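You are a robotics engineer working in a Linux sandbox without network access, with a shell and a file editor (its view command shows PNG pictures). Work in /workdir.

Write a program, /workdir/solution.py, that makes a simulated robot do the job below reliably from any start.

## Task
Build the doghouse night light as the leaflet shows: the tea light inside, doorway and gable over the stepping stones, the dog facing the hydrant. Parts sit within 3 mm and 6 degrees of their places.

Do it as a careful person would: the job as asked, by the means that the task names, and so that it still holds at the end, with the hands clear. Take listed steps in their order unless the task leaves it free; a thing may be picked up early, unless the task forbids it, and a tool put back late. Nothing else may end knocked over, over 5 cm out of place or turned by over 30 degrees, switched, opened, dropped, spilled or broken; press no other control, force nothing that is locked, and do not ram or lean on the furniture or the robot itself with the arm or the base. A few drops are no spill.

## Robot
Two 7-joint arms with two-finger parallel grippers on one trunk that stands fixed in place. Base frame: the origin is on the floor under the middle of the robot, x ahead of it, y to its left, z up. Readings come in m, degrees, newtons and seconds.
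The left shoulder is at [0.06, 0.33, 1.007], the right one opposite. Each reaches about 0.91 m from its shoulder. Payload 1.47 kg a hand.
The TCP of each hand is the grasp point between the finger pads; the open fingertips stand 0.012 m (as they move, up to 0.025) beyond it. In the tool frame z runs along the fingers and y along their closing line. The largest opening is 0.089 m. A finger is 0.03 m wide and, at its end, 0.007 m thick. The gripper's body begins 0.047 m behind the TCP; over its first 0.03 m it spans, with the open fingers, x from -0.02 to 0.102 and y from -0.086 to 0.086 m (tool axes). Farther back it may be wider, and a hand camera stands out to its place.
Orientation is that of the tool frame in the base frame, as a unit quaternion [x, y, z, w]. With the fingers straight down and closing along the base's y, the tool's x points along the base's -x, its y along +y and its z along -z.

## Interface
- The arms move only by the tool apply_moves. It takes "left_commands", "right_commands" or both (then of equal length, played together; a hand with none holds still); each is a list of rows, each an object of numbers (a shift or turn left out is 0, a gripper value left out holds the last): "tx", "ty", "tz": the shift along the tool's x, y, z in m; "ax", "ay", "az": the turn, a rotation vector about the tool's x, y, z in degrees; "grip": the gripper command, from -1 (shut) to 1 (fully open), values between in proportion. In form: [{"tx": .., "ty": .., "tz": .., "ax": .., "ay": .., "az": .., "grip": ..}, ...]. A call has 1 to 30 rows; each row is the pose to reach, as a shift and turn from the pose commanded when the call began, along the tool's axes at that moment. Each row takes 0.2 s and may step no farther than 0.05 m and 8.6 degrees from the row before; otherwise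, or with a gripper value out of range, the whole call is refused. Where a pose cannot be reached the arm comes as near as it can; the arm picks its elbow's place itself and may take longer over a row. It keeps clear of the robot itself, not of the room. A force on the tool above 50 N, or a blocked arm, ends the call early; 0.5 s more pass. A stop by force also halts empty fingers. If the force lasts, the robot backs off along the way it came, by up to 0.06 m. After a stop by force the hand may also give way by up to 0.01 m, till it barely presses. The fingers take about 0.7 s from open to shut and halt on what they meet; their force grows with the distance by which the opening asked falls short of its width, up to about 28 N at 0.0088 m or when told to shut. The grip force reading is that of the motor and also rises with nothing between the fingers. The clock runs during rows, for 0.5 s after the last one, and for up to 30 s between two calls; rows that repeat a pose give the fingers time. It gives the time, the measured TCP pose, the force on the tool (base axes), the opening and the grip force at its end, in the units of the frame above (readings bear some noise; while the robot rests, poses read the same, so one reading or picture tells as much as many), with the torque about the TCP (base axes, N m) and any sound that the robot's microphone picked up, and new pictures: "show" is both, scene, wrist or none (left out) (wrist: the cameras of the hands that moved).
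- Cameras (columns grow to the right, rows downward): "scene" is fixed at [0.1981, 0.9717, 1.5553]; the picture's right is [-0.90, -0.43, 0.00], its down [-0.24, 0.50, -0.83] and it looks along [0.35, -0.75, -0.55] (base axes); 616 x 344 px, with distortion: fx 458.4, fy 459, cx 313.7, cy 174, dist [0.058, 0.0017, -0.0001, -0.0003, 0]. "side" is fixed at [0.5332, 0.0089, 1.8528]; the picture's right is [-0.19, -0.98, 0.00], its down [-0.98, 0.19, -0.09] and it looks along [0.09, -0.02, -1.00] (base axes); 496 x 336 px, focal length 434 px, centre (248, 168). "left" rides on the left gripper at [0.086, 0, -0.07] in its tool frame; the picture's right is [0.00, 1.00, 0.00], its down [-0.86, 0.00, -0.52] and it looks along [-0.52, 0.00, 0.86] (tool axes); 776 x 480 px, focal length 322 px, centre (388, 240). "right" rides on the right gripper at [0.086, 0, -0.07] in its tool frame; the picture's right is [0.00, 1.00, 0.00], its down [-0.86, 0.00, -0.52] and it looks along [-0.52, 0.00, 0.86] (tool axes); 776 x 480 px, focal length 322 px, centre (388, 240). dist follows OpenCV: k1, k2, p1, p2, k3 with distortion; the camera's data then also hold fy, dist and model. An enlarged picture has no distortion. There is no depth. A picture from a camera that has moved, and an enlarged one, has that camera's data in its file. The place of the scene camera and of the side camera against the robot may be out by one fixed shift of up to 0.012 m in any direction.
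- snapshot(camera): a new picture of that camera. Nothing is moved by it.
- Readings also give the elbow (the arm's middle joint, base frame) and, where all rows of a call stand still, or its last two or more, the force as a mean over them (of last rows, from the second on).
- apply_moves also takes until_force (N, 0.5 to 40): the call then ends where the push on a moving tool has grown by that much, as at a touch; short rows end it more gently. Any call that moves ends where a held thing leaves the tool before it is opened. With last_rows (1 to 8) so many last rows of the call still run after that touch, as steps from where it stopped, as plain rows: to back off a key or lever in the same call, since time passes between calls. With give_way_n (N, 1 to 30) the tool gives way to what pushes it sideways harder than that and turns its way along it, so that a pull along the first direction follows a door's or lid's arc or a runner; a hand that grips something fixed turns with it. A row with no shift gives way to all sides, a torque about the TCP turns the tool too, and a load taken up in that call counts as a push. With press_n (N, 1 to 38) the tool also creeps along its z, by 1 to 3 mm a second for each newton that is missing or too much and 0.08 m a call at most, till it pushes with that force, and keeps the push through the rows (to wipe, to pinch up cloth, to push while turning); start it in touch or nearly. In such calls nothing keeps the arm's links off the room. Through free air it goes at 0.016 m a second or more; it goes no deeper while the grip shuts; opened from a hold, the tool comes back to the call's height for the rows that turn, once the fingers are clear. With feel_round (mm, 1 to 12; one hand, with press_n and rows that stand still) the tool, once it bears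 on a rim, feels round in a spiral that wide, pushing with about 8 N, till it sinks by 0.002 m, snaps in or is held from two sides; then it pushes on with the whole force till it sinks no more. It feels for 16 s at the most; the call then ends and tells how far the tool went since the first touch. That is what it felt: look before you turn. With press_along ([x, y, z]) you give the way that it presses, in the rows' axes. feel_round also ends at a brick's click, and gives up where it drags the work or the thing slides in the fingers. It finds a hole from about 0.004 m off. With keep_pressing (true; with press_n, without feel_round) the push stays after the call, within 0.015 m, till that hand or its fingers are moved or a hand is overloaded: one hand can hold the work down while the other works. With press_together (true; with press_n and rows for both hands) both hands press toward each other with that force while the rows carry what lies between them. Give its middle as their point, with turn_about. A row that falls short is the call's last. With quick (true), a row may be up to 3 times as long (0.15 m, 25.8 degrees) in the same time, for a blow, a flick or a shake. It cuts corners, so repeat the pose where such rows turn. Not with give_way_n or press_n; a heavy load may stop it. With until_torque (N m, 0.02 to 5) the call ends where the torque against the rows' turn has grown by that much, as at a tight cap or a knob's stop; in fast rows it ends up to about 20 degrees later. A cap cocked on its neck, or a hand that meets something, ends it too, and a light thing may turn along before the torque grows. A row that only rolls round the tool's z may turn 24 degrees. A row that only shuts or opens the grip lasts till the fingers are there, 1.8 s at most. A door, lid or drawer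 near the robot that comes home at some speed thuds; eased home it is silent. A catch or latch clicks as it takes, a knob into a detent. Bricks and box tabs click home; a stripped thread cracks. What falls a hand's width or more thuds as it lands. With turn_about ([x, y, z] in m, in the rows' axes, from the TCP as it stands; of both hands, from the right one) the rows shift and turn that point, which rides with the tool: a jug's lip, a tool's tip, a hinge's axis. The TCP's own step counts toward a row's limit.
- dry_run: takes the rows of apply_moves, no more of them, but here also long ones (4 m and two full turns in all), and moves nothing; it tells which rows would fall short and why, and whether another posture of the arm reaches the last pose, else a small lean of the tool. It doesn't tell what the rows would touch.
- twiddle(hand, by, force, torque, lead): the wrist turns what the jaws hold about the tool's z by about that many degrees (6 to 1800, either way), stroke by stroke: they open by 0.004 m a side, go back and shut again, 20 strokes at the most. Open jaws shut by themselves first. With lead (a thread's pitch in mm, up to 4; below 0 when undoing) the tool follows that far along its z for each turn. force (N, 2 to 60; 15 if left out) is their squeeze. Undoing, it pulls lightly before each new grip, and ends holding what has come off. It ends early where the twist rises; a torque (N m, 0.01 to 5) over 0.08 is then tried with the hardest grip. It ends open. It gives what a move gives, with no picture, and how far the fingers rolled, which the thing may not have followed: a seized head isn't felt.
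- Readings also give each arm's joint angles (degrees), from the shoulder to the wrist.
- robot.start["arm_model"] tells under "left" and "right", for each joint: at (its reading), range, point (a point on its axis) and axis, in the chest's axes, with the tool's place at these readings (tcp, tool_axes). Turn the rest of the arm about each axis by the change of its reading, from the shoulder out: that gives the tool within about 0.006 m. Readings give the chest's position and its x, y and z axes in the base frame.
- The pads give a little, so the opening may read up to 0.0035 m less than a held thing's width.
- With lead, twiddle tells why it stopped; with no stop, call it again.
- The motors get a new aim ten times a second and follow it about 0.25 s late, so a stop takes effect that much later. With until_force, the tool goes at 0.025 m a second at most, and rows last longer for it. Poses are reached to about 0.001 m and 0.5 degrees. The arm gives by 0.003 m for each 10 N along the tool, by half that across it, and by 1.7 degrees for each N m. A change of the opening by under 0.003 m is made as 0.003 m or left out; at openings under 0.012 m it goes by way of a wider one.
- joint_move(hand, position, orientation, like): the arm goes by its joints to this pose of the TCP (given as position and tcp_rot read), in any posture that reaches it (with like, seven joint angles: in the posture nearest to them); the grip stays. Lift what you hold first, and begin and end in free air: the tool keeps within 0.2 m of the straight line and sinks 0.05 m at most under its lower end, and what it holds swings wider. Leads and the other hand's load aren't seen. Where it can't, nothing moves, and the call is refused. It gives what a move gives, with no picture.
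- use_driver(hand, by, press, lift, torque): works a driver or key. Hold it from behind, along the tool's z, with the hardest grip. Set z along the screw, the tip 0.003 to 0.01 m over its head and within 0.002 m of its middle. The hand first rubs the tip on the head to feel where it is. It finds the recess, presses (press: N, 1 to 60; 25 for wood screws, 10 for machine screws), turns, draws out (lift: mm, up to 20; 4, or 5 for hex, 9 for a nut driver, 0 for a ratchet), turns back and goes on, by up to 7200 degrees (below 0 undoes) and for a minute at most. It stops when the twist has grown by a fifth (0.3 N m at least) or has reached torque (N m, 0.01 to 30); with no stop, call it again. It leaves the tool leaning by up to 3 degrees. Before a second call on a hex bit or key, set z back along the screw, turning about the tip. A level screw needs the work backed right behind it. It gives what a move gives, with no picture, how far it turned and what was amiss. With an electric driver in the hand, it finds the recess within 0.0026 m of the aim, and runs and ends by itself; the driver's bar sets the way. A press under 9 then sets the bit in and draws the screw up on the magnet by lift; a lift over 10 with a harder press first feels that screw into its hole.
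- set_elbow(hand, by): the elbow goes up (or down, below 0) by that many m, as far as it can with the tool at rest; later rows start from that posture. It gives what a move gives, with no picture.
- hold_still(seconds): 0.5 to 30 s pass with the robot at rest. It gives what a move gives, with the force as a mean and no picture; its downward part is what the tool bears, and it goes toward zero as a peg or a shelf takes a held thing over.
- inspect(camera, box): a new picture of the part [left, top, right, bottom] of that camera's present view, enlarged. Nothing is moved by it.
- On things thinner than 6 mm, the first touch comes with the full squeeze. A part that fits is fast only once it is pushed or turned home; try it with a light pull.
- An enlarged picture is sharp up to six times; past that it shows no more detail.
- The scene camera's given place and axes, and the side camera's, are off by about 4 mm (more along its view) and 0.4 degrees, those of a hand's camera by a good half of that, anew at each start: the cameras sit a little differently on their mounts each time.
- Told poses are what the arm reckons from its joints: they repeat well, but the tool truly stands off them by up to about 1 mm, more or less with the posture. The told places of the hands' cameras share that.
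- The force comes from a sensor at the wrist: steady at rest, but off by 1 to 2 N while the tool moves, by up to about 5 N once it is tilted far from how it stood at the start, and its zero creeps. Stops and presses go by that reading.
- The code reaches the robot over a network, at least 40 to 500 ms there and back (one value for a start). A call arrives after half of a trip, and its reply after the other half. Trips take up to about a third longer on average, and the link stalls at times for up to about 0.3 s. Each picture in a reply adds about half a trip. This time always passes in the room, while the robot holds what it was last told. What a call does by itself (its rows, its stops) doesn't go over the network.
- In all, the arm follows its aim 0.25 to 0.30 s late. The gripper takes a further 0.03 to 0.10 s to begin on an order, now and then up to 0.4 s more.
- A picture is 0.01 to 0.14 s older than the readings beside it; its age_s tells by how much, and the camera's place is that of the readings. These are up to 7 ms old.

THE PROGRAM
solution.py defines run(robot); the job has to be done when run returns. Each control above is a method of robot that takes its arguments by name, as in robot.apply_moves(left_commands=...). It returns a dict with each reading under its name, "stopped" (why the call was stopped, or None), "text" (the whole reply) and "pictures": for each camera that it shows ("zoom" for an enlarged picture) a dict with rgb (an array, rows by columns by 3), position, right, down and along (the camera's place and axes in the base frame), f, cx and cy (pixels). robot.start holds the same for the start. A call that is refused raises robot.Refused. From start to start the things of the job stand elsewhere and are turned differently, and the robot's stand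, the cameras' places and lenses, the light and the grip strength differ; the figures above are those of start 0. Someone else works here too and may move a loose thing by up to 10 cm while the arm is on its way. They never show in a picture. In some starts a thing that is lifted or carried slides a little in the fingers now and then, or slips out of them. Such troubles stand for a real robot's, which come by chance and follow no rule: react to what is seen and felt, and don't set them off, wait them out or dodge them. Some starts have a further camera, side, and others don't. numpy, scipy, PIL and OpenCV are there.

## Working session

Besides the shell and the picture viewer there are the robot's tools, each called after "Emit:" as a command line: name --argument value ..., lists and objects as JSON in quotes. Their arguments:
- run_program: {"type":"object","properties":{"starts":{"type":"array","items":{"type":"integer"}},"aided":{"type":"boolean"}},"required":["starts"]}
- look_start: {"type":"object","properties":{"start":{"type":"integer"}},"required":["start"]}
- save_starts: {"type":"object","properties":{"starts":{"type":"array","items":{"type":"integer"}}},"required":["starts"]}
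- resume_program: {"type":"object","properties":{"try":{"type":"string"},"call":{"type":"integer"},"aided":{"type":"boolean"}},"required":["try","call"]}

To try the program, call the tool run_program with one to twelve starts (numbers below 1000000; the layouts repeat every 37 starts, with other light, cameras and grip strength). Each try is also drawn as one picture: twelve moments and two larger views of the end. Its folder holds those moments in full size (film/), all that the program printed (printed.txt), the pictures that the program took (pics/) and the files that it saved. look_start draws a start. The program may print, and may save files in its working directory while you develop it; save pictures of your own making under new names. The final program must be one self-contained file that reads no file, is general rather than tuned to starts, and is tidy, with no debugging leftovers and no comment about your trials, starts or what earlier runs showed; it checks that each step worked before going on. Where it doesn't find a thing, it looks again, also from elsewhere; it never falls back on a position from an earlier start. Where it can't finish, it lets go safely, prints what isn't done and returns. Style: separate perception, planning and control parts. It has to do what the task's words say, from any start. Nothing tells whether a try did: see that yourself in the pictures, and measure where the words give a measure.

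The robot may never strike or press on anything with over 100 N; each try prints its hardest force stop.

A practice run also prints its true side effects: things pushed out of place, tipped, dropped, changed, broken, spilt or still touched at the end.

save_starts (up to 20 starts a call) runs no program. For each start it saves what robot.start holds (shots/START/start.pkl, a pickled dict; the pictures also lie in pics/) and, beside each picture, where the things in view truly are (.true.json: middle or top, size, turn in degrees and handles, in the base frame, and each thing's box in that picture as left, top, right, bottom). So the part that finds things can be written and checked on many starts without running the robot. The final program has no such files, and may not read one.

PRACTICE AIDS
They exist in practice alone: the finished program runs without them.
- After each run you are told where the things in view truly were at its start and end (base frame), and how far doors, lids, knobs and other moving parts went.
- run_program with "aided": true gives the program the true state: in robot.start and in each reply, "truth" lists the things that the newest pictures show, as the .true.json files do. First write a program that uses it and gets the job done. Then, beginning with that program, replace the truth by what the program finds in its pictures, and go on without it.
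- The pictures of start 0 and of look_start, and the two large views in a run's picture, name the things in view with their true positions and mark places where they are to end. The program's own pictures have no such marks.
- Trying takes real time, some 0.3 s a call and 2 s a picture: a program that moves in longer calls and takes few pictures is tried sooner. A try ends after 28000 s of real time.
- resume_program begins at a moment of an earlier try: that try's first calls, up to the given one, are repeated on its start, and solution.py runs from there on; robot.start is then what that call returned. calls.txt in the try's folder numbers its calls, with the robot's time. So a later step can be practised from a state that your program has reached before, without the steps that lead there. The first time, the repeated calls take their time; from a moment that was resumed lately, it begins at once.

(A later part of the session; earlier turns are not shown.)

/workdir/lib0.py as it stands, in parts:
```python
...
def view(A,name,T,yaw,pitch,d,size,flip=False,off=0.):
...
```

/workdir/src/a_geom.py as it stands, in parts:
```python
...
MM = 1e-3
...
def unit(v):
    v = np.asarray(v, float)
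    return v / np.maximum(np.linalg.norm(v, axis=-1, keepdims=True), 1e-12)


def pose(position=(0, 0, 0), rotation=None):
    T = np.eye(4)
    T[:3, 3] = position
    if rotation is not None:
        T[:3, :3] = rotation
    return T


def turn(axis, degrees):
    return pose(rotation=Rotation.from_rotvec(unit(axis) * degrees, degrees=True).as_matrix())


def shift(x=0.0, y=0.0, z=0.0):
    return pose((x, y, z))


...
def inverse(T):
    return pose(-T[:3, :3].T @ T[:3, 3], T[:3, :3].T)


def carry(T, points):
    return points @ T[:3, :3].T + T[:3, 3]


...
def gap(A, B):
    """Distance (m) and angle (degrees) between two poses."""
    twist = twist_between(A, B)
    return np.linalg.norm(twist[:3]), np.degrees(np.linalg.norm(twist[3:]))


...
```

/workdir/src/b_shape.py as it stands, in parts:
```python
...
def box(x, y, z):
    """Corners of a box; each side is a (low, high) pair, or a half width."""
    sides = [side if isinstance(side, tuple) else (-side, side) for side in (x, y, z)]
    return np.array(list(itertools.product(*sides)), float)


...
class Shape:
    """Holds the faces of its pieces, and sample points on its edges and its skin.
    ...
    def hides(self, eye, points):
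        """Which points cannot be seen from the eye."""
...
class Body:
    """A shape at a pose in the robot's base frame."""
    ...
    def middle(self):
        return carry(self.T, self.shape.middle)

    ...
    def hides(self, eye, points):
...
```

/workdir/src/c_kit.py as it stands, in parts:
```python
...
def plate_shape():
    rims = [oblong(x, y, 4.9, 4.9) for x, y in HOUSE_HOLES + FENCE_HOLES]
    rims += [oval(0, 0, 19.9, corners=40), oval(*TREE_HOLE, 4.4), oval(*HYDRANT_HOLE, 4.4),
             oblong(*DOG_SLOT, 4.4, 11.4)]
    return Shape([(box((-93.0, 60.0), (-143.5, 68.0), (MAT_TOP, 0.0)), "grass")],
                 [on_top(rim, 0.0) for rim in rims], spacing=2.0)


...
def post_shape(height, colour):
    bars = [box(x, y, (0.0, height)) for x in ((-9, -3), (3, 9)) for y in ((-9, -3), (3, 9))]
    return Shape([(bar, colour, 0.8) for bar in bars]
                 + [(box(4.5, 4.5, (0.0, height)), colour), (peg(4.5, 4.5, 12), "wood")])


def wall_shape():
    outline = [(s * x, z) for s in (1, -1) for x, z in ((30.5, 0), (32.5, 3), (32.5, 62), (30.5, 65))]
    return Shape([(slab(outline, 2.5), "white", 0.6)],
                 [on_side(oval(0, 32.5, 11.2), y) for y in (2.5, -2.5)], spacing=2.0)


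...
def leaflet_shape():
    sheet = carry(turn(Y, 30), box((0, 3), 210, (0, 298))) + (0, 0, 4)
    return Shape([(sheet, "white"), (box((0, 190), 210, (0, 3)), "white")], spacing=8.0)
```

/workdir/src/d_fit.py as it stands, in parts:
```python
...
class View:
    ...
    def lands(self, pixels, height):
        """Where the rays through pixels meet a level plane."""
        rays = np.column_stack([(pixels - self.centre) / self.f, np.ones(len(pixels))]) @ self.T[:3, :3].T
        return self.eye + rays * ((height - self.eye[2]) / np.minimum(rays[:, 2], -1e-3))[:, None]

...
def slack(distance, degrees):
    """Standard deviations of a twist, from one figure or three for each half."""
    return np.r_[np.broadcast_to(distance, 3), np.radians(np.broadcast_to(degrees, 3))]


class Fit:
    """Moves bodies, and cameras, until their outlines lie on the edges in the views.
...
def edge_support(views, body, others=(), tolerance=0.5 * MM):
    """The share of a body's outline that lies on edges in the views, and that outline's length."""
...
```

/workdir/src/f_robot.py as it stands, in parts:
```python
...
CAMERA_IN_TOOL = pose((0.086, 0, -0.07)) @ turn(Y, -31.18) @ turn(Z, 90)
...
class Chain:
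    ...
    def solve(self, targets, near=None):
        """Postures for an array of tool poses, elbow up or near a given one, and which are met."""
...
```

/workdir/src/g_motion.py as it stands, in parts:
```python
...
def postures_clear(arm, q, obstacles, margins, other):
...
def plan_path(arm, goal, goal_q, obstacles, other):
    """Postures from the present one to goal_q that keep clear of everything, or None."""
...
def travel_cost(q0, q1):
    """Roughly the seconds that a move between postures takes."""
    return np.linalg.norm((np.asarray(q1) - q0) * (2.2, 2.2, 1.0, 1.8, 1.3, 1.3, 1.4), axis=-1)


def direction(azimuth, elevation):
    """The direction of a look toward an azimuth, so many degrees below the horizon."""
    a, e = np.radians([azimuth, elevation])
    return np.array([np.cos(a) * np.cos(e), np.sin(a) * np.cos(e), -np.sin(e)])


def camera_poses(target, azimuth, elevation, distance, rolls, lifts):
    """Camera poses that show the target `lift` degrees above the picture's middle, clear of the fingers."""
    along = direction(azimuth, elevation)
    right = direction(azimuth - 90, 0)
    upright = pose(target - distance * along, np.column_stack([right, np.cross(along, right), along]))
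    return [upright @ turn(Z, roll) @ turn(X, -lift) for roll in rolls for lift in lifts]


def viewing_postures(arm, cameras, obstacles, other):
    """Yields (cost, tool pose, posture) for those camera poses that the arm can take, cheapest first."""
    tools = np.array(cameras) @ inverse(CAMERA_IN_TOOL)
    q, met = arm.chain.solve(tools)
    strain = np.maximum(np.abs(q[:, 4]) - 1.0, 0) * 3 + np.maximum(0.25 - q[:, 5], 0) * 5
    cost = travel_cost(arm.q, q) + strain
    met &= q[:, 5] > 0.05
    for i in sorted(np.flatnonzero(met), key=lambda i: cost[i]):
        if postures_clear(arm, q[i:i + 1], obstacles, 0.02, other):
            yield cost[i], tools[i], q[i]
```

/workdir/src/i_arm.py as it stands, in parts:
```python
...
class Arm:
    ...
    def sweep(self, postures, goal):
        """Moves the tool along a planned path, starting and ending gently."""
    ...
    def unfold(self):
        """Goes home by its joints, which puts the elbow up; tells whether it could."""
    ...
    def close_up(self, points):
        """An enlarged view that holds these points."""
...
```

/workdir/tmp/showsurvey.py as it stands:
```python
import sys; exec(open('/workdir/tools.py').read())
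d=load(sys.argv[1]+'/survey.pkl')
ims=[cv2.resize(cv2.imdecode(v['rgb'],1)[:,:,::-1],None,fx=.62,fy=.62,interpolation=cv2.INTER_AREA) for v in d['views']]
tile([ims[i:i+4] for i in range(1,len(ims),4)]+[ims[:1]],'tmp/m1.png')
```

```bash
cd /workdir && python3 - <<'E'
s=open('src/g_motion.py').read()
i=s.index('def direction(azimuth')
s=s[:i]+'''def direction(azimuth, elevation):
    """The direction of a look toward an azimuth, so many degrees below the horizon."""
    a, e = np.radians([azimuth, elevation])
    return np.array([np.cos(a) * np.cos(e), np.sin(a) * np.cos(e), -np.sin(e)])


def vantages(points, distance, elevations, earlier_eyes, occluders):
    """Places for a camera, and the merit of each: how many of the points it sees, from how new a side."""
    target = points.mean(0)
    rays = np.array([direction(a, e) for e in elevations for a in range(0, 360, 20)])
    merit = np.ones(len(rays))
    for i, ray in enumerate(rays):
        hidden = np.any([body.hides(target - distance * ray, points) for body in occluders], 0)
        merit[i] = (1 - hidden.mean()) ** 1.5 + 0.01
    for eye in earlier_eyes:
        merit *= 1.01 - np.exp(-np.sum(np.cross(rays, unit(target - eye)) ** 2, 1) / 0.35)
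    scales = {0.8: 0.9, 1.0: 1.0, 1.25: 0.88, 1.55: 0.7}
    return (np.vstack([target - k * distance * rays for k in scales]),
            np.concatenate([merit * worth for worth in scales.values()]) / merit.max())


def viewpoints(arm, points, eyes, merit):
    """Tool poses and postures that put the camera at one of the eyes and show the points, best first."""
    best = np.argsort(-merit)[:170]
    along = unit(points.mean(0) - eyes[best])
    right = unit(np.cross(along, Z))
    upright = np.array([pose(eye, np.column_stack([r, np.cross(a, r), a]))
                        for eye, r, a in zip(eyes[best], right, along)])
    aims = np.array([turn(Z, roll) @ turn(X, -lift) for roll in range(0, 360, 45) for lift in (4, 16, 27)])
    cameras = (upright[:, None] @ aims).reshape(-1, 4, 4)
    local = (points - cameras[:, None, :3, 3]) @ cameras[:, :3, :3]
    across, down = np.moveaxis(local[..., :2] / np.maximum(local[..., 2:], 1e-3), -1, 0)
    framed = ((np.abs(across) < 1.1) & (down > -0.7) & (down < 0.16)).mean(1)
    worth = np.repeat(merit[best], len(aims)) * framed ** 2
    keep = np.flatnonzero(framed > 0.6)
    tools = cameras[keep] @ inverse(CAMERA_IN_TOOL)
    q, met = arm.chain.solve(tools)
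    score = worth[keep] - 0.04 * (travel_cost(arm.q, q) + strain(q))
    return [(tools[i], q[i]) for i in np.argsort(-score) if met[i] and q[i, 5] > 0.1]


def strain(q):
    """How awkward postures are: near a straight wrist, a straight or folded elbow, or a joint's end."""
    q = np.degrees(q)
    over = [25 - q[:, 5], np.abs(q[:, 4]) - 55, np.abs(q[:, 6]) - 125, 48 - q[:, 3], q[:, 3] - 155]
    return np.maximum(over, 0).sum(0) / 10
'''
open('src/g_motion.py','w').write(s)
E
cat > tmp/collect.py <<'E'
import pickle,time
np.set_printoptions(precision=3,suppress=True,linewidth=150)
def find_plate(view,shape):
    rgb=view.rgb.astype(np.float32)+8
    green=((rgb[...,1]>1.12*rgb[...,0])&(rgb[...,1]>1.4*rgb[...,2])).astype(np.uint8)
    contours=cv2.findContours(cv2.morphologyEx(green,cv2.MORPH_OPEN,np.ones((3,3))),cv2.RETR_EXTERNAL,cv2.CHAIN_APPROX_NONE)[0]
    best=None
    for c in sorted(contours,key=cv2.contourArea)[-2:]:
        P=view.lands(c[:,0].astype(float),0.765)
        (x,y),(w,h),a=cv2.minAreaRect((P[:,:2]*1000).astype(np.float32))
        if max(w,h)<150: continue
        a=a+(90 if w>h else 0)
        for k in(0,180):
            b=Body(shape,shift(x*MM,y*MM,.769)@turn(Z,a+k)@shift(-shape.middle[0],-shape.middle[1],0))
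            Fit([view],{b:slack(.01,(.3,.3,4))}).run((8,6,4,3,2,1.5))
            s=edge_support([view],b,tolerance=1.2*MM)
            if best is None or s[0]>best[0]: best=(s[0],b)
    return best
def grid(xr,yr,z,n=7): return np.array([(x,y,z) for x in np.linspace(*xr,n) for y in np.linspace(*yr,n)])
def run(robot):
    L,R=Arm(robot,'left'),Arm(robot,'right'); oth={L:R,R:L}; log=[]
    for a in sorted((L,R),key=lambda a:abs(a.T[1,3])): a.unfold()
    obs=[Body(Shape([(box((330,1300),900,(700,850)),'wood')],spacing=50),np.eye(4)),Body(Shape([(box((780,1300),500,(700,1020)),'wood')],spacing=50),np.eye(4))]
    occ=obs[1:]
    def look(a,P,d,els,prev):
        t=time.time(); eyes,merit=vantages(P,d,els,[v.eye for v in prev],occ); n=0
        for T,q in viewpoints(a,P,eyes,merit):
            n+=1
            if not postures_clear(a,q[None],obs,0.02,oth[a]): continue
            path=plan_path(a,T,q,obs,oth[a])
            if path is None: continue
            t=time.time()-t; st=a.sweep(path,T); log.append((a.side,n,round(t,2),st,np.round(gap(a.T,T),4),np.degrees(q).round(),np.degrees(a.q).round())); return a.close_up(P)
    def home(a):
        path=plan_path(a,a.home,a.home_q,obs,oth[a]); a.sweep(path,a.home)
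    out=[]
    def keep(v,a): out.append(dict(rgb=cv2.imencode('.png',v.rgb)[1],f=v.f,cx=v.centre[0]+.5,cy=v.centre[1]+.5,T=v.T,side=a.side,tool=a.T,opening=a.opening,q=a.q,oq=oth[a].q))
    v=look(L,grid((.48,.74),(-.22,.25),.77),.45,(60,75),[]); keep(v,L)
    s,plate=find_plate(v,plate_shape()); K=plate.T
    obs[:]=[Body(Shape([(box((-240,700),900,(-60,75)),'wood')],spacing=50),K),Body(leaflet_shape(),K@shift(.15,-.03,-.0285))]
    occ[:]=[Body(leaflet_shape(),K@shift(.2,-.03,-.0285))]+[Body(wall_shape(),K@shift(x,y,-.016)@turn(Z,90)) for x,y in((.09,.15),(.09,.245),(.09,.34),(.005,.15))]+[Body(post_shape(68,'bark'),K@shift(.095,y,-.0025)) for y in(-.195,-.245,-.295,-.345)]
    for a,areas in((L,(((-.2,.22),(.1,.46),3),((-.2,.16),(-.16,.14),2))),(R,(((-.2,.22),(-.38,-.04),4),((-.2,.22),(-.56,-.26),3)))):
        for xr,yr,n in areas:
            prev=[]
            for k in range(n):
                v=look(a,carry(K,grid(xr,yr,-.005)),.4,(50,62,74,86) if k else (74,86),prev)
                if v is None: print('no view'); continue
                prev.append(v); keep(v,a)
        if a is L: home(a)
    pickle.dump(dict(views=out,K=K),open('survey.pkl','wb'))
    open('log.txt','w').write('\n'.join(' '.join(map(str,l)) for l in log))
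E
cat src/a_geom.py src/b_shape.py src/c_kit.py src/d_fit.py src/f_robot.py src/g_motion.py src/i_arm.py tmp/collect.py > solution.py; python3 -c "exec(open('solution.py').read())"
```

```text
(no output)
```

Emit:
run_program --starts '[0,5]'

```text
start 0: the program ran to its end; ended at 72 s after 30 calls; force stops 0; side effects: none; picture: runs/011_start0/film.png
truly, at the start (base frame, m): house post middle [0.745, -0.19, 0.794], turned -90.0 degrees; house post middle [0.745, -0.24, 0.794], turned -90.0 degrees; house post middle [0.745, -0.29, 0.794], turned -90.0 degrees; house post middle [0.745, -0.34, 0.794], turned -90.0 degrees; fence post middle [0.809, -0.265, 0.765], turned 64.0 degrees; fence post middle [0.689, -0.184, 0.776], turned -137.0 degrees; window wall middle [0.74, 0.155, 0.785], turned -90.0 degrees; window wall middle [0.74, 0.25, 0.785], turned -90.0 degrees; window wall middle [0.74, 0.345, 0.785], turned -90.0 degrees; doorway wall middle [0.655, 0.155, 0.785], turned -90.0 degrees; picket fence middle [0.655, 0.25, 0.77], turned -90.0 degrees; picket fence middle [0.655, 0.345, 0.77], turned -90.0 degrees; picket fence middle [0.565, 0.155, 0.77], turned -90.0 degrees; wooden dog middle [0.698, 0.264, 0.775], turned 110.0 degrees; bone sign middle [0.565, 0.345, 0.772], turned -90.0 degrees; doghouse roof middle [0.527, -0.257, 0.781], turned -155.0 degrees
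truly, at the end (base frame, m): house post middle [0.745, -0.19, 0.794], turned -90.0 degrees; house post middle [0.745, -0.24, 0.794], turned -90.0 degrees; house post middle [0.745, -0.29, 0.794], turned -90.0 degrees; house post middle [0.745, -0.34, 0.794], turned -90.0 degrees; fence post middle [0.809, -0.265, 0.765], turned 64.0 degrees; fence post middle [0.689, -0.184, 0.776], turned -137.0 degrees; window wall middle [0.74, 0.155, 0.785], turned -90.0 degrees; window wall middle [0.74, 0.25, 0.785], turned -90.0 degrees; window wall middle [0.74, 0.345, 0.785], turned -90.0 degrees; doorway wall middle [0.655, 0.155, 0.785], turned -90.0 degrees; picket fence middle [0.655, 0.25, 0.77], turned -90.0 degrees; picket fence middle [0.655, 0.345, 0.77], turned -90.0 degrees; picket fence middle [0.565, 0.155, 0.77], turned -90.0 degrees; wooden dog middle [0.698, 0.264, 0.775], turned 110.0 degrees; bone sign middle [0.565, 0.345, 0.772], turned -90.0 degrees; doghouse roof middle [0.527, -0.257, 0.781], turned -155.0 degrees

start 5: the program ran to its end; ended at 63 s after 30 calls; force stops 0; side effects: none; picture: runs/011_start5/film.png
truly, at the start (base frame, m): house post middle [0.695, -0.24, 0.794], turned -90.0 degrees; house post middle [0.695, -0.29, 0.794], turned -90.0 degrees; house post middle [0.695, -0.34, 0.794], turned -90.0 degrees; house post middle [0.695, -0.39, 0.794], turned -90.0 degrees; fence post middle [0.79, -0.322, 0.765], turned -57.0 degrees; fence post middle [0.542, -0.392, 0.776], turned 124.0 degrees; window wall middle [0.69, 0.105, 0.785], turned -90.0 degrees; window wall middle [0.69, 0.2, 0.785], turned -90.0 degrees; window wall middle [0.69, 0.295, 0.785], turned -90.0 degrees; doorway wall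 middle [0.605, 0.105, 0.785], turned -90.0 degrees; picket fence middle [0.605, 0.2, 0.77], turned -90.0 degrees; picket fence middle [0.605, 0.295, 0.77], turned -90.0 degrees; picket fence middle [0.515, 0.105, 0.77], turned -90.0 degrees; wooden dog middle [0.439, -0.09, 0.775], turned -42.0 degrees; bone sign middle [0.515, 0.295, 0.772], turned -90.0 degrees; doghouse roof middle [0.466, -0.303, 0.781], turned 97.0 degrees
truly, at the end (base frame, m): house post middle [0.695, -0.24, 0.794], turned -90.0 degrees; house post middle [0.695, -0.29, 0.794], turned -90.0 degrees; house post middle [0.695, -0.34, 0.794], turned -90.0 degrees; house post middle [0.695, -0.39, 0.794], turned -90.0 degrees; fence post middle [0.79, -0.322, 0.765], turned -57.0 degrees; fence post middle [0.542, -0.392, 0.776], turned 124.0 degrees; window wall middle [0.69, 0.105, 0.785], turned -90.0 degrees; window wall middle [0.69, 0.2, 0.785], turned -90.0 degrees; window wall middle [0.69, 0.295, 0.785], turned -90.0 degrees; doorway wall middle [0.605, 0.105, 0.785], turned -90.0 degrees; picket fence middle [0.605, 0.2, 0.77], turned -90.0 degrees; picket fence middle [0.605, 0.295, 0.77], turned -90.0 degrees; picket fence middle [0.515, 0.105, 0.77], turned -90.0 degrees; wooden dog middle [0.439, -0.09, 0.775], turned -42.0 degrees; bone sign middle [0.515, 0.295, 0.772], turned -90.0 degrees; doghouse roof middle [0.466, -0.303, 0.781], turned 97.0 degrees
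```

```bash
cd /workdir && cat runs/011_start5/log.txt; python3 tmp/showsurvey.py runs/011_start5
```

```text
left 1 0.11 None [0.001 0.168] [17. -1.  1. 99. 13. 65.  6.] [ 11.  -1.   7. 100.  13.  64.   6.]
left 1 0.11 None [0.001 0.095] [ 41.  10.  -1.  79. -28.  97. 125.] [ 30.  11.  13.  78. -30.  98. 126.]
left 1 0.14 None [0.002 0.175] [-20.  11.   1.  83.  13.  89.  80.] [-11.  10. -10.  83.  15.  89.  79.]
left 1 0.14 None [0.002 0.309] [ 39.  36.  -1.  60. -27.  99.  -2.] [ 30.  37.  14.  58. -35. 102.   2.]
left 1 0.13 None [0.001 0.326] [ 30.  28.   0.  47.  10.  97. -64.] [ 12.  30.  33.  48.  -8.  97. -56.]
left 1 0.14 None [0.   0.17] [  -6.   30.    2.   89.   52.   84. -122.] [ -39.   38.   46.   92.   30.   72. -110.]
right 1 0.1 None [0.001 0.18 ] [ -23.   -8.    1.  102.   29.   84. -111.] [  13.  -10.  -31.  103.   23.   82. -107.]
right 1 0.12 None [0.001 0.422] [ 29.  22.  -1.  80. -12.  83. -69.] [ 36.  22.  -9.  80.  -8.  82. -71.]
right 1 0.13 None [0.002 0.449] [-13.  25.   1.  75.  12.  85.  66.] [ 16.  30. -41.  74.  30.  89.  56.]
right 1 0.17 None [0.001 0.408] [  7.  43.   0.  49.   1. 101.   7.] [ 17.  45. -22.  48.  16. 103.   0.]
right 1 0.12 None [0.001 0.37 ] [  4.   8.  -1.  77. -18.  92.  88.] [ 46.  11. -49.  78. -10.  90.  83.]
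right 1 0.11 None [0.001 0.268] [ 36.  25.  -2.  97. -48.  89. 129.] [ 70.  31. -44.  99. -32.  79. 119.]
right 1 0.13 None [0.003 0.57 ] [-33.  28.   0.  71.  12.  86.  66.] [-10.  32. -36.  70.  29.  91.  56.]
```

View /workdir/tmp/m1.png

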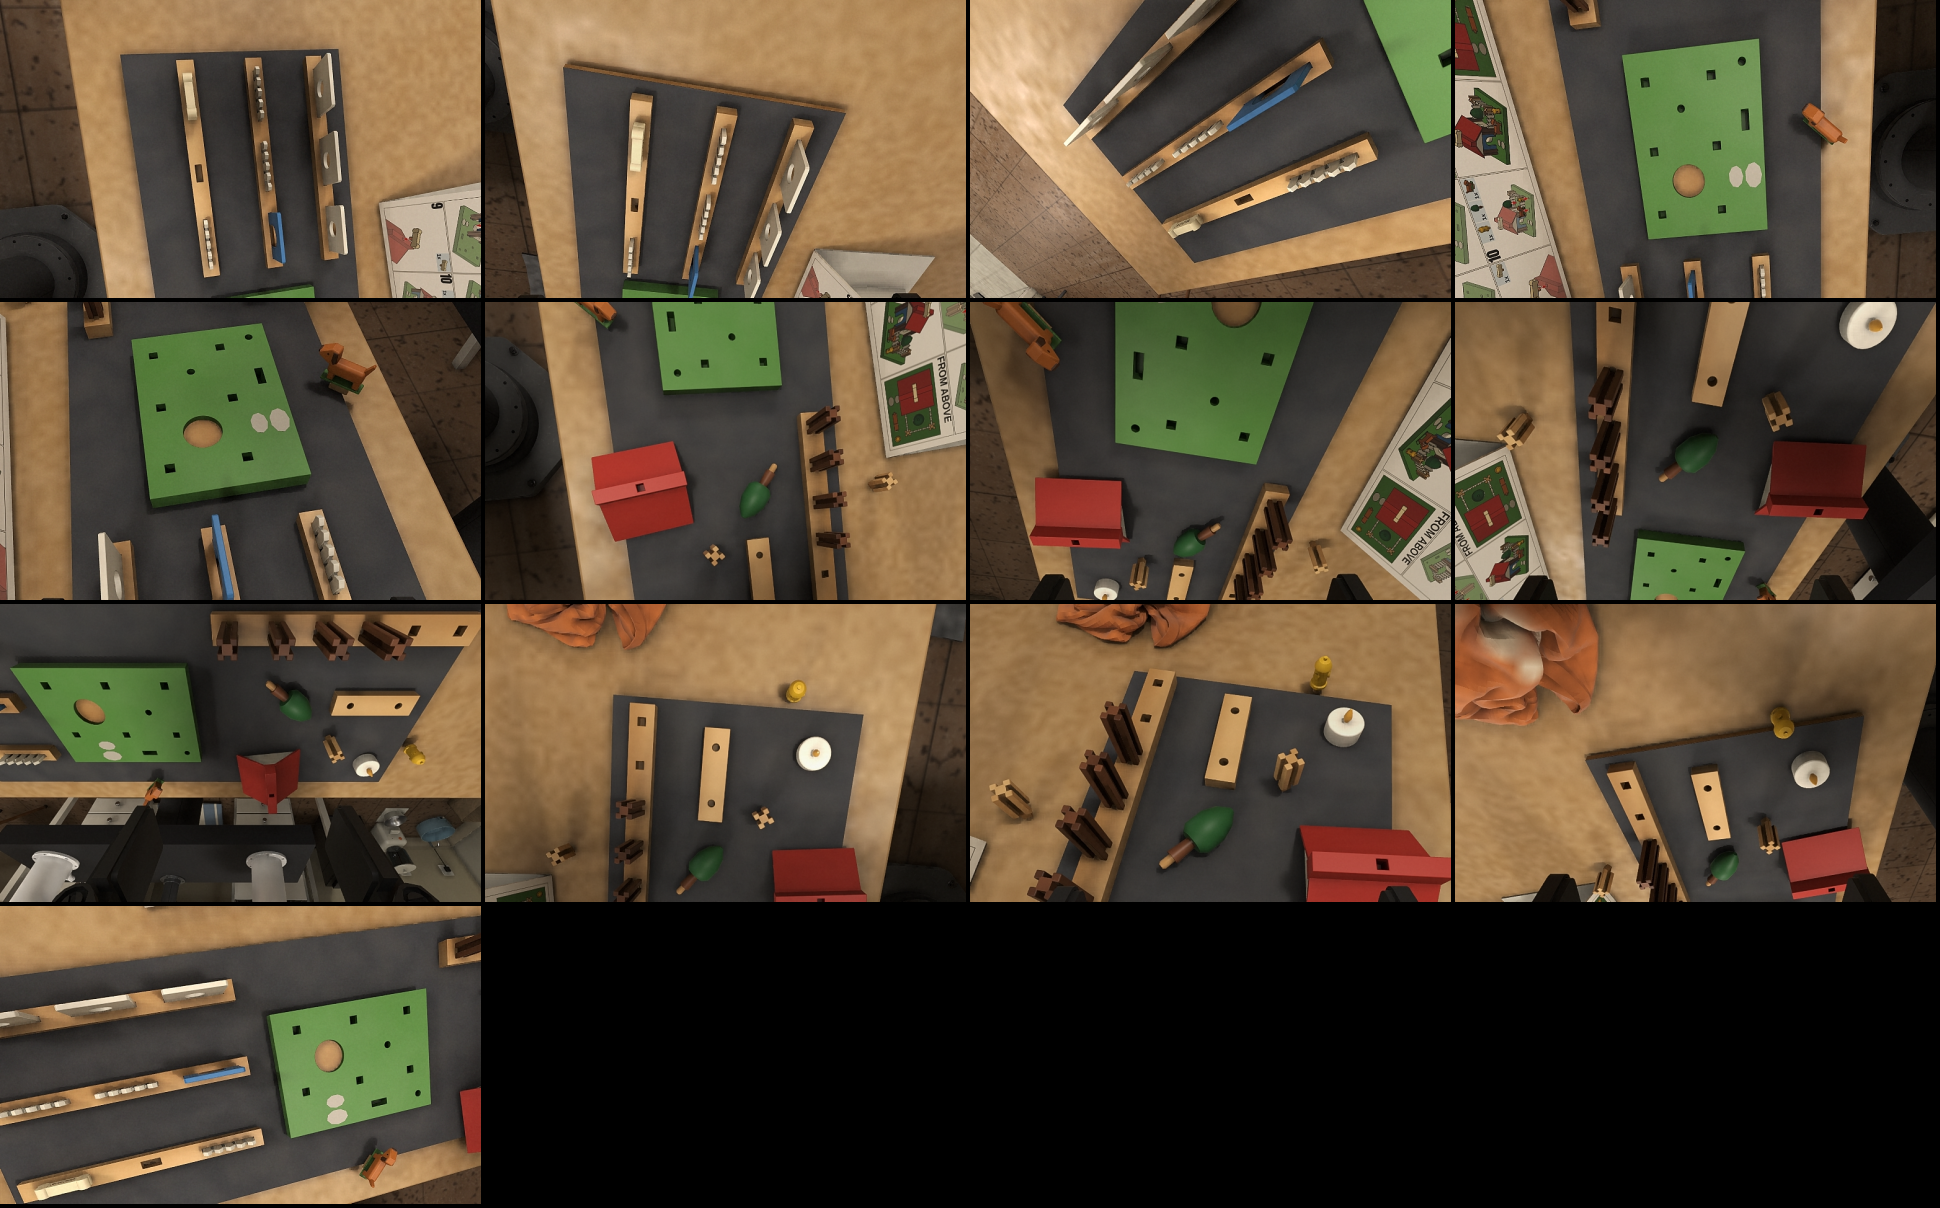

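Emit:
run_program --starts '[1,2,9,15,16,19,25,28,30,31]'

```text
start 1: the program ran to its end; ended at 62 s after 29 calls; force stops 0; side effects: none; picture: runs/012_start1/film.png
truly, at the start (base frame, m): house post middle [0.745, -0.09, 0.794], turned -90.0 degrees; house post middle [0.745, -0.14, 0.794], turned -90.0 degrees; house post middle [0.745, -0.19, 0.794], turned -90.0 degrees; house post middle [0.745, -0.24, 0.794], turned -90.0 degrees; fence post middle [0.619, -0.26, 0.776], turned -147.0 degrees; fence post middle [0.807, -0.35, 0.765], turned 12.0 degrees; window wall middle [0.74, 0.255, 0.785], turned -90.0 degrees; window wall middle [0.74, 0.35, 0.785], turned -90.0 degrees; window wall middle [0.74, 0.445, 0.785], turned -90.0 degrees; doorway wall middle [0.655, 0.255, 0.785], turned -90.0 degrees; picket fence middle [0.655, 0.35, 0.77], turned -90.0 degrees; picket fence middle [0.655, 0.445, 0.77], turned -90.0 degrees; picket fence middle [0.565, 0.255, 0.77], turned -90.0 degrees; wooden dog middle [0.491, 0.151, 0.775], turned -46.0 degrees; bone sign middle [0.565, 0.445, 0.772], turned -90.0 degrees; doghouse roof middle [0.641, -0.149, 0.781], turned -29.0 degrees
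truly, at the end (base frame, m): house post middle [0.745, -0.09, 0.794], turned -90.0 degrees; house post middle [0.745, -0.14, 0.794], turned -90.0 degrees; house post middle [0.745, -0.19, 0.794], turned -90.0 degrees; house post middle [0.745, -0.24, 0.794], turned -90.0 degrees; fence post middle [0.619, -0.26, 0.776], turned -147.0 degrees; fence post middle [0.807, -0.35, 0.765], turned 12.0 degrees; window wall middle [0.74, 0.255, 0.785], turned -90.0 degrees; window wall middle [0.74, 0.35, 0.785], turned -90.0 degrees; window wall middle [0.74, 0.445, 0.785], turned -90.0 degrees; doorway wall middle [0.655, 0.255, 0.785], turned -90.0 degrees; picket fence middle [0.655, 0.35, 0.77], turned -90.0 degrees; picket fence middle [0.655, 0.445, 0.77], turned -90.0 degrees; picket fence middle [0.565, 0.255, 0.77], turned -90.0 degrees; wooden dog middle [0.491, 0.151, 0.775], turned -46.0 degrees; bone sign middle [0.565, 0.445, 0.772], turned -90.0 degrees; doghouse roof middle [0.641, -0.149, 0.781], turned -29.0 degrees

start 2: the program ran to its end; ended at 64 s after 29 calls; force stops 0; side effects: none; picture: runs/012_start2/film.png
truly, at the start (base frame, m): house post middle [0.695, -0.14, 0.794], turned -90.0 degrees; house post middle [0.695, -0.19, 0.794], turned -90.0 degrees; house post middle [0.695, -0.24, 0.794], turned -90.0 degrees; house post middle [0.695, -0.29, 0.794], turned -90.0 degrees; fence post middle [0.729, -0.01, 0.776], turned -109.0 degrees; fence post middle [0.732, -0.102, 0.776], turned -139.0 degrees; window wall middle [0.69, 0.205, 0.785], turned -90.0 degrees; window wall middle [0.69, 0.3, 0.785], turned -90.0 degrees; window wall middle [0.69, 0.395, 0.785], turned -90.0 degrees; doorway wall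 middle [0.605, 0.205, 0.785], turned -90.0 degrees; picket fence middle [0.605, 0.3, 0.77], turned -90.0 degrees; picket fence middle [0.605, 0.395, 0.77], turned -90.0 degrees; picket fence middle [0.515, 0.205, 0.77], turned -90.0 degrees; wooden dog middle [0.697, 0.115, 0.775], turned -106.0 degrees; bone sign middle [0.515, 0.395, 0.772], turned -90.0 degrees; doghouse roof middle [0.791, -0.333, 0.772], turned -62.0 degrees
truly, at the end (base frame, m): house post middle [0.695, -0.14, 0.794], turned -90.0 degrees; house post middle [0.695, -0.19, 0.794], turned -90.0 degrees; house post middle [0.695, -0.24, 0.794], turned -90.0 degrees; house post middle [0.695, -0.29, 0.794], turned -90.0 degrees; fence post middle [0.729, -0.01, 0.776], turned -109.0 degrees; fence post middle [0.732, -0.102, 0.776], turned -139.0 degrees; window wall middle [0.69, 0.205, 0.785], turned -90.0 degrees; window wall middle [0.69, 0.3, 0.785], turned -90.0 degrees; window wall middle [0.69, 0.395, 0.785], turned -90.0 degrees; doorway wall middle [0.605, 0.205, 0.785], turned -90.0 degrees; picket fence middle [0.605, 0.3, 0.77], turned -90.0 degrees; picket fence middle [0.605, 0.395, 0.77], turned -90.0 degrees; picket fence middle [0.515, 0.205, 0.77], turned -90.0 degrees; wooden dog middle [0.697, 0.115, 0.775], turned -106.0 degrees; bone sign middle [0.515, 0.395, 0.772], turned -90.0 degrees; doghouse roof middle [0.791, -0.333, 0.772], turned -62.0 degrees

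start 9: the program ran to its end; ended at 70 s after 29 calls; force stops 0; side effects: none; picture: runs/012_start9/film.png
truly, at the start (base frame, m): house post middle [0.695, -0.09, 0.794], turned -90.0 degrees; house post middle [0.695, -0.14, 0.794], turned -90.0 degrees; house post middle [0.695, -0.19, 0.794], turned -90.0 degrees; house post middle [0.695, -0.24, 0.794], turned -90.0 degrees; fence post middle [0.601, -0.197, 0.776], turned -52.0 degrees; fence post middle [0.547, -0.356, 0.776], turned -92.0 degrees; window wall middle [0.69, 0.255, 0.785], turned -90.0 degrees; window wall middle [0.69, 0.35, 0.785], turned -90.0 degrees; window wall middle [0.69, 0.445, 0.785], turned -90.0 degrees; doorway wall middle [0.605, 0.255, 0.785], turned -90.0 degrees; picket fence middle [0.605, 0.35, 0.77], turned -90.0 degrees; picket fence middle [0.605, 0.445, 0.77], turned -90.0 degrees; picket fence middle [0.515, 0.255, 0.77], turned -90.0 degrees; wooden dog middle [0.608, 0.54, 0.764], turned 128.0 degrees; bone sign middle [0.515, 0.445, 0.772], turned -90.0 degrees; doghouse roof middle [0.51, -0.145, 0.781], turned -105.0 degrees
truly, at the end (base frame, m): house post middle [0.695, -0.09, 0.794], turned -90.0 degrees; house post middle [0.695, -0.14, 0.794], turned -90.0 degrees; house post middle [0.695, -0.19, 0.794], turned -90.0 degrees; house post middle [0.695, -0.24, 0.794], turned -90.0 degrees; fence post middle [0.601, -0.197, 0.776], turned -52.0 degrees; fence post middle [0.547, -0.356, 0.776], turned -92.0 degrees; window wall middle [0.69, 0.255, 0.785], turned -90.0 degrees; window wall middle [0.69, 0.35, 0.785], turned -90.0 degrees; window wall middle [0.69, 0.445, 0.785], turned -90.0 degrees; doorway wall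 middle [0.605, 0.255, 0.785], turned -90.0 degrees; picket fence middle [0.605, 0.35, 0.77], turned -90.0 degrees; picket fence middle [0.605, 0.445, 0.77], turned -90.0 degrees; picket fence middle [0.515, 0.255, 0.77], turned -90.0 degrees; wooden dog middle [0.608, 0.54, 0.764], turned 128.0 degrees; bone sign middle [0.515, 0.445, 0.772], turned -90.0 degrees; doghouse roof middle [0.51, -0.145, 0.781], turned -105.0 degrees

start 15: the program ran to its end; ended at 67 s after 30 calls; force stops 0; side effects: none; picture: runs/012_start15/film.png
truly, at the start (base frame, m): house post middle [0.745, -0.24, 0.794], turned -90.0 degrees; house post middle [0.745, -0.29, 0.794], turned -90.0 degrees; house post middle [0.745, -0.34, 0.794], turned -90.0 degrees; house post middle [0.745, -0.39, 0.794], turned -90.0 degrees; fence post middle [0.846, -0.107, 0.749], turned 83.0 degrees; fence post middle [0.816, -0.306, 0.765], turned -124.0 degrees; window wall middle [0.74, 0.105, 0.785], turned -90.0 degrees; window wall middle [0.74, 0.2, 0.785], turned -90.0 degrees; window wall middle [0.74, 0.295, 0.785], turned -90.0 degrees; doorway wall middle [0.655, 0.105, 0.785], turned -90.0 degrees; picket fence middle [0.655, 0.2, 0.77], turned -90.0 degrees; picket fence middle [0.655, 0.295, 0.77], turned -90.0 degrees; picket fence middle [0.565, 0.105, 0.77], turned -90.0 degrees; wooden dog middle [0.833, 0.228, 0.764], turned -142.0 degrees; bone sign middle [0.565, 0.295, 0.772], turned -90.0 degrees; doghouse roof middle [0.633, -0.316, 0.781], turned 8.0 degrees
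truly, at the end (base frame, m): house post middle [0.745, -0.24, 0.794], turned -90.0 degrees; house post middle [0.745, -0.29, 0.794], turned -90.0 degrees; house post middle [0.745, -0.34, 0.794], turned -90.0 degrees; house post middle [0.745, -0.39, 0.794], turned -90.0 degrees; fence post middle [0.846, -0.107, 0.749], turned 83.0 degrees; fence post middle [0.816, -0.306, 0.765], turned -124.0 degrees; window wall middle [0.74, 0.105, 0.785], turned -90.0 degrees; window wall middle [0.74, 0.2, 0.785], turned -90.0 degrees; window wall middle [0.74, 0.295, 0.785], turned -90.0 degrees; doorway wall middle [0.655, 0.105, 0.785], turned -90.0 degrees; picket fence middle [0.655, 0.2, 0.77], turned -90.0 degrees; picket fence middle [0.655, 0.295, 0.77], turned -90.0 degrees; picket fence middle [0.565, 0.105, 0.77], turned -90.0 degrees; wooden dog middle [0.833, 0.228, 0.764], turned -142.0 degrees; bone sign middle [0.565, 0.295, 0.772], turned -90.0 degrees; doghouse roof middle [0.633, -0.316, 0.781], turned 8.0 degrees

start 16: the program ran to its end; ended at 59 s after 29 calls; force stops 0; side effects: none; picture: runs/012_start16/film.png
truly, at the start (base frame, m): house post middle [0.745, -0.09, 0.794], turned -90.0 degrees; house post middle [0.745, -0.14, 0.794], turned -90.0 degrees; house post middle [0.745, -0.19, 0.794], turned -90.0 degrees; house post middle [0.745, -0.24, 0.794], turned -90.0 degrees; fence post middle [0.613, -0.327, 0.776], turned -117.0 degrees; fence post middle [0.872, -0.255, 0.749], turned 140.0 degrees; window wall middle [0.74, 0.255, 0.785], turned -90.0 degrees; window wall middle [0.74, 0.35, 0.785], turned -90.0 degrees; window wall middle [0.74, 0.445, 0.785], turned -90.0 degrees; doorway wall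 middle [0.655, 0.255, 0.785], turned -90.0 degrees; picket fence middle [0.655, 0.35, 0.77], turned -90.0 degrees; picket fence middle [0.655, 0.445, 0.77], turned -90.0 degrees; picket fence middle [0.565, 0.255, 0.77], turned -90.0 degrees; wooden dog middle [0.692, 0.297, 0.775], turned -54.0 degrees; bone sign middle [0.565, 0.445, 0.772], turned -90.0 degrees; doghouse roof middle [0.568, -0.181, 0.781], turned -151.0 degrees
truly, at the end (base frame, m): house post middle [0.745, -0.09, 0.794], turned -90.0 degrees; house post middle [0.745, -0.14, 0.794], turned -90.0 degrees; house post middle [0.745, -0.19, 0.794], turned -90.0 degrees; house post middle [0.745, -0.24, 0.794], turned -90.0 degrees; fence post middle [0.613, -0.327, 0.776], turned -117.0 degrees; fence post middle [0.872, -0.255, 0.749], turned 140.0 degrees; window wall middle [0.74, 0.255, 0.785], turned -90.0 degrees; window wall middle [0.74, 0.35, 0.785], turned -90.0 degrees; window wall middle [0.74, 0.445, 0.785], turned -90.0 degrees; doorway wall middle [0.655, 0.255, 0.785], turned -90.0 degrees; picket fence middle [0.655, 0.35, 0.77], turned -90.0 degrees; picket fence middle [0.655, 0.445, 0.77], turned -90.0 degrees; picket fence middle [0.565, 0.255, 0.77], turned -90.0 degrees; wooden dog middle [0.692, 0.297, 0.775], turned -54.0 degrees; bone sign middle [0.565, 0.445, 0.772], turned -90.0 degrees; doghouse roof middle [0.568, -0.181, 0.781], turned -151.0 degrees

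start 19: the program ran to its end; ended at 67 s after 30 calls; force stops 0; side effects: none; picture: runs/012_start19/film.png
truly, at the start (base frame, m): house post middle [0.745, -0.19, 0.794], turned -90.0 degrees; house post middle [0.745, -0.24, 0.794], turned -90.0 degrees; house post middle [0.745, -0.29, 0.794], turned -90.0 degrees; house post middle [0.745, -0.34, 0.794], turned -90.0 degrees; fence post middle [0.692, -0.221, 0.776], turned 57.0 degrees; fence post middle [0.537, -0.303, 0.776], turned 176.0 degrees; window wall middle [0.74, 0.155, 0.785], turned -90.0 degrees; window wall middle [0.74, 0.25, 0.785], turned -90.0 degrees; window wall middle [0.74, 0.345, 0.785], turned -90.0 degrees; doorway wall middle [0.655, 0.155, 0.785], turned -90.0 degrees; picket fence middle [0.655, 0.25, 0.77], turned -90.0 degrees; picket fence middle [0.655, 0.345, 0.77], turned -90.0 degrees; picket fence middle [0.565, 0.155, 0.77], turned -90.0 degrees; wooden dog middle [0.493, 0.17, 0.775], turned 119.0 degrees; bone sign middle [0.565, 0.345, 0.772], turned -90.0 degrees; doghouse roof middle [0.572, -0.489, 0.778], turned -120.0 degrees
truly, at the end (base frame, m): house post middle [0.745, -0.19, 0.794], turned -90.0 degrees; house post middle [0.745, -0.24, 0.794], turned -90.0 degrees; house post middle [0.745, -0.29, 0.794], turned -90.0 degrees; house post middle [0.745, -0.34, 0.794], turned -90.0 degrees; fence post middle [0.692, -0.221, 0.776], turned 57.0 degrees; fence post middle [0.537, -0.303, 0.776], turned 176.0 degrees; window wall middle [0.74, 0.155, 0.785], turned -90.0 degrees; window wall middle [0.74, 0.25, 0.785], turned -90.0 degrees; window wall middle [0.74, 0.345, 0.785], turned -90.0 degrees; doorway wall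 middle [0.655, 0.155, 0.785], turned -90.0 degrees; picket fence middle [0.655, 0.25, 0.77], turned -90.0 degrees; picket fence middle [0.655, 0.345, 0.77], turned -90.0 degrees; picket fence middle [0.565, 0.155, 0.77], turned -90.0 degrees; wooden dog middle [0.493, 0.17, 0.775], turned 119.0 degrees; bone sign middle [0.565, 0.345, 0.772], turned -90.0 degrees; doghouse roof middle [0.572, -0.489, 0.778], turned -120.0 degrees

start 25: the program ran to its end; ended at 62 s after 29 calls; force stops 0; side effects: none; picture: runs/012_start25/film.png
truly, at the start (base frame, m): house post middle [0.695, -0.09, 0.794], turned -90.0 degrees; house post middle [0.695, -0.14, 0.794], turned -90.0 degrees; house post middle [0.695, -0.19, 0.794], turned -90.0 degrees; house post middle [0.695, -0.24, 0.794], turned -90.0 degrees; fence post middle [0.758, -0.037, 0.765], turned 73.0 degrees; fence post middle [0.786, -0.186, 0.765], turned 102.0 degrees; window wall middle [0.69, 0.255, 0.785], turned -90.0 degrees; window wall middle [0.69, 0.35, 0.785], turned -90.0 degrees; window wall middle [0.69, 0.445, 0.785], turned -90.0 degrees; doorway wall middle [0.605, 0.255, 0.785], turned -90.0 degrees; picket fence middle [0.605, 0.35, 0.77], turned -90.0 degrees; picket fence middle [0.605, 0.445, 0.77], turned -90.0 degrees; picket fence middle [0.515, 0.255, 0.77], turned -90.0 degrees; wooden dog middle [0.544, 0.568, 0.747], turned 155.0 degrees; bone sign middle [0.515, 0.445, 0.772], turned -90.0 degrees; doghouse roof middle [0.5, -0.316, 0.781], turned 28.0 degrees
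truly, at the end (base frame, m): house post middle [0.695, -0.09, 0.794], turned -90.0 degrees; house post middle [0.695, -0.14, 0.794], turned -90.0 degrees; house post middle [0.695, -0.19, 0.794], turned -90.0 degrees; house post middle [0.695, -0.24, 0.794], turned -90.0 degrees; fence post middle [0.758, -0.037, 0.765], turned 73.0 degrees; fence post middle [0.786, -0.186, 0.765], turned 102.0 degrees; window wall middle [0.69, 0.255, 0.785], turned -90.0 degrees; window wall middle [0.69, 0.35, 0.785], turned -90.0 degrees; window wall middle [0.69, 0.445, 0.785], turned -90.0 degrees; doorway wall middle [0.605, 0.255, 0.785], turned -90.0 degrees; picket fence middle [0.605, 0.35, 0.77], turned -90.0 degrees; picket fence middle [0.605, 0.445, 0.77], turned -90.0 degrees; picket fence middle [0.515, 0.255, 0.77], turned -90.0 degrees; wooden dog middle [0.544, 0.568, 0.747], turned 155.0 degrees; bone sign middle [0.515, 0.445, 0.772], turned -90.0 degrees; doghouse roof middle [0.5, -0.316, 0.781], turned 28.0 degrees

start 28: the program ran to its end; ended at 67 s after 29 calls; force stops 0; side effects: none; picture: runs/012_start28/film.png
truly, at the start (base frame, m): house post middle [0.695, -0.14, 0.794], turned -90.0 degrees; house post middle [0.695, -0.19, 0.794], turned -90.0 degrees; house post middle [0.695, -0.24, 0.794], turned -90.0 degrees; house post middle [0.695, -0.29, 0.794], turned -90.0 degrees; fence post middle [0.775, -0.06, 0.765], turned -173.0 degrees; fence post middle [0.771, -0.144, 0.749], turned -95.0 degrees; window wall middle [0.69, 0.205, 0.785], turned -90.0 degrees; window wall middle [0.69, 0.3, 0.785], turned -90.0 degrees; window wall middle [0.69, 0.395, 0.785], turned -90.0 degrees; doorway wall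 middle [0.605, 0.205, 0.785], turned -90.0 degrees; picket fence middle [0.605, 0.3, 0.77], turned -90.0 degrees; picket fence middle [0.605, 0.395, 0.77], turned -90.0 degrees; picket fence middle [0.515, 0.205, 0.77], turned -90.0 degrees; wooden dog middle [0.76, 0.196, 0.764], turned 46.0 degrees; bone sign middle [0.515, 0.395, 0.772], turned -90.0 degrees; doghouse roof middle [0.514, -0.208, 0.781], turned 81.0 degrees
truly, at the end (base frame, m): house post middle [0.695, -0.14, 0.794], turned -90.0 degrees; house post middle [0.695, -0.19, 0.794], turned -90.0 degrees; house post middle [0.695, -0.24, 0.794], turned -90.0 degrees; house post middle [0.695, -0.29, 0.794], turned -90.0 degrees; fence post middle [0.775, -0.06, 0.765], turned -173.0 degrees; fence post middle [0.771, -0.144, 0.749], turned -95.0 degrees; window wall middle [0.69, 0.205, 0.785], turned -90.0 degrees; window wall middle [0.69, 0.3, 0.785], turned -90.0 degrees; window wall middle [0.69, 0.395, 0.785], turned -90.0 degrees; doorway wall middle [0.605, 0.205, 0.785], turned -90.0 degrees; picket fence middle [0.605, 0.3, 0.77], turned -90.0 degrees; picket fence middle [0.605, 0.395, 0.77], turned -90.0 degrees; picket fence middle [0.515, 0.205, 0.77], turned -90.0 degrees; wooden dog middle [0.76, 0.196, 0.764], turned 46.0 degrees; bone sign middle [0.515, 0.395, 0.772], turned -90.0 degrees; doghouse roof middle [0.514, -0.208, 0.781], turned 81.0 degrees

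start 30: the program ran to its end; ended at 57 s after 29 calls; force stops 0; side effects: none; picture: runs/012_start30/film.png
truly, at the start (base frame, m): house post middle [0.695, -0.04, 0.794], turned -90.0 degrees; house post middle [0.695, -0.09, 0.794], turned -90.0 degrees; house post middle [0.695, -0.14, 0.794], turned -90.0 degrees; house post middle [0.695, -0.19, 0.794], turned -90.0 degrees; fence post middle [0.507, -0.267, 0.776], turned -15.0 degrees; fence post middle [0.762, -0.128, 0.765], turned -13.0 degrees; window wall middle [0.69, 0.305, 0.785], turned -90.0 degrees; window wall middle [0.69, 0.4, 0.785], turned -90.0 degrees; window wall middle [0.69, 0.495, 0.785], turned -90.0 degrees; doorway wall middle [0.605, 0.305, 0.785], turned -90.0 degrees; picket fence middle [0.605, 0.4, 0.77], turned -90.0 degrees; picket fence middle [0.605, 0.495, 0.77], turned -90.0 degrees; picket fence middle [0.515, 0.305, 0.77], turned -90.0 degrees; wooden dog middle [0.756, 0.486, 0.767], turned -167.0 degrees; bone sign middle [0.515, 0.495, 0.772], turned -90.0 degrees; doghouse roof middle [0.582, -0.106, 0.781], turned -13.0 degrees
truly, at the end (base frame, m): house post middle [0.695, -0.04, 0.794], turned -90.0 degrees; house post middle [0.695, -0.09, 0.794], turned -90.0 degrees; house post middle [0.695, -0.14, 0.794], turned -90.0 degrees; house post middle [0.695, -0.19, 0.794], turned -90.0 degrees; fence post middle [0.507, -0.267, 0.776], turned -15.0 degrees; fence post middle [0.762, -0.128, 0.765], turned -13.0 degrees; window wall middle [0.69, 0.305, 0.785], turned -90.0 degrees; window wall middle [0.69, 0.4, 0.785], turned -90.0 degrees; window wall middle [0.69, 0.495, 0.785], turned -90.0 degrees; doorway wall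 middle [0.605, 0.305, 0.785], turned -90.0 degrees; picket fence middle [0.605, 0.4, 0.77], turned -90.0 degrees; picket fence middle [0.605, 0.495, 0.77], turned -90.0 degrees; picket fence middle [0.515, 0.305, 0.77], turned -90.0 degrees; wooden dog middle [0.756, 0.486, 0.767], turned -167.0 degrees; bone sign middle [0.515, 0.495, 0.772], turned -90.0 degrees; doghouse roof middle [0.582, -0.106, 0.781], turned -13.0 degrees

start 31: the program ran to its end; ended at 61 s after 30 calls; force stops 0; side effects: none; picture: runs/012_start31/film.png
truly, at the start (base frame, m): house post middle [0.745, -0.09, 0.794], turned -90.0 degrees; house post middle [0.745, -0.14, 0.794], turned -90.0 degrees; house post middle [0.745, -0.19, 0.794], turned -90.0 degrees; house post middle [0.745, -0.24, 0.794], turned -90.0 degrees; fence post middle [0.624, -0.347, 0.776], turned 60.0 degrees; fence post middle [0.519, -0.256, 0.776], turned 145.0 degrees; window wall middle [0.74, 0.255, 0.785], turned -90.0 degrees; window wall middle [0.74, 0.35, 0.785], turned -90.0 degrees; window wall middle [0.74, 0.445, 0.785], turned -90.0 degrees; doorway wall middle [0.655, 0.255, 0.785], turned -90.0 degrees; picket fence middle [0.655, 0.35, 0.77], turned -90.0 degrees; picket fence middle [0.655, 0.445, 0.77], turned -90.0 degrees; picket fence middle [0.565, 0.255, 0.77], turned -90.0 degrees; wooden dog middle [0.589, 0.395, 0.777], turned -177.0 degrees; bone sign middle [0.565, 0.445, 0.772], turned -90.0 degrees; doghouse roof middle [0.555, -0.145, 0.781], turned 77.0 degrees
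truly, at the end (base frame, m): house post middle [0.745, -0.09, 0.794], turned -90.0 degrees; house post middle [0.745, -0.14, 0.794], turned -90.0 degrees; house post middle [0.745, -0.19, 0.794], turned -90.0 degrees; house post middle [0.745, -0.24, 0.794], turned -90.0 degrees; fence post middle [0.624, -0.347, 0.776], turned 60.0 degrees; fence post middle [0.519, -0.256, 0.776], turned 145.0 degrees; window wall middle [0.74, 0.255, 0.785], turned -90.0 degrees; window wall middle [0.74, 0.35, 0.785], turned -90.0 degrees; window wall middle [0.74, 0.445, 0.785], turned -90.0 degrees; doorway wall middle [0.655, 0.255, 0.785], turned -90.0 degrees; picket fence middle [0.655, 0.35, 0.77], turned -90.0 degrees; picket fence middle [0.655, 0.445, 0.77], turned -90.0 degrees; picket fence middle [0.565, 0.255, 0.77], turned -90.0 degrees; wooden dog middle [0.589, 0.395, 0.777], turned -177.0 degrees; bone sign middle [0.565, 0.445, 0.772], turned -90.0 degrees; doghouse roof middle [0.555, -0.145, 0.781], turned 77.0 degrees
```

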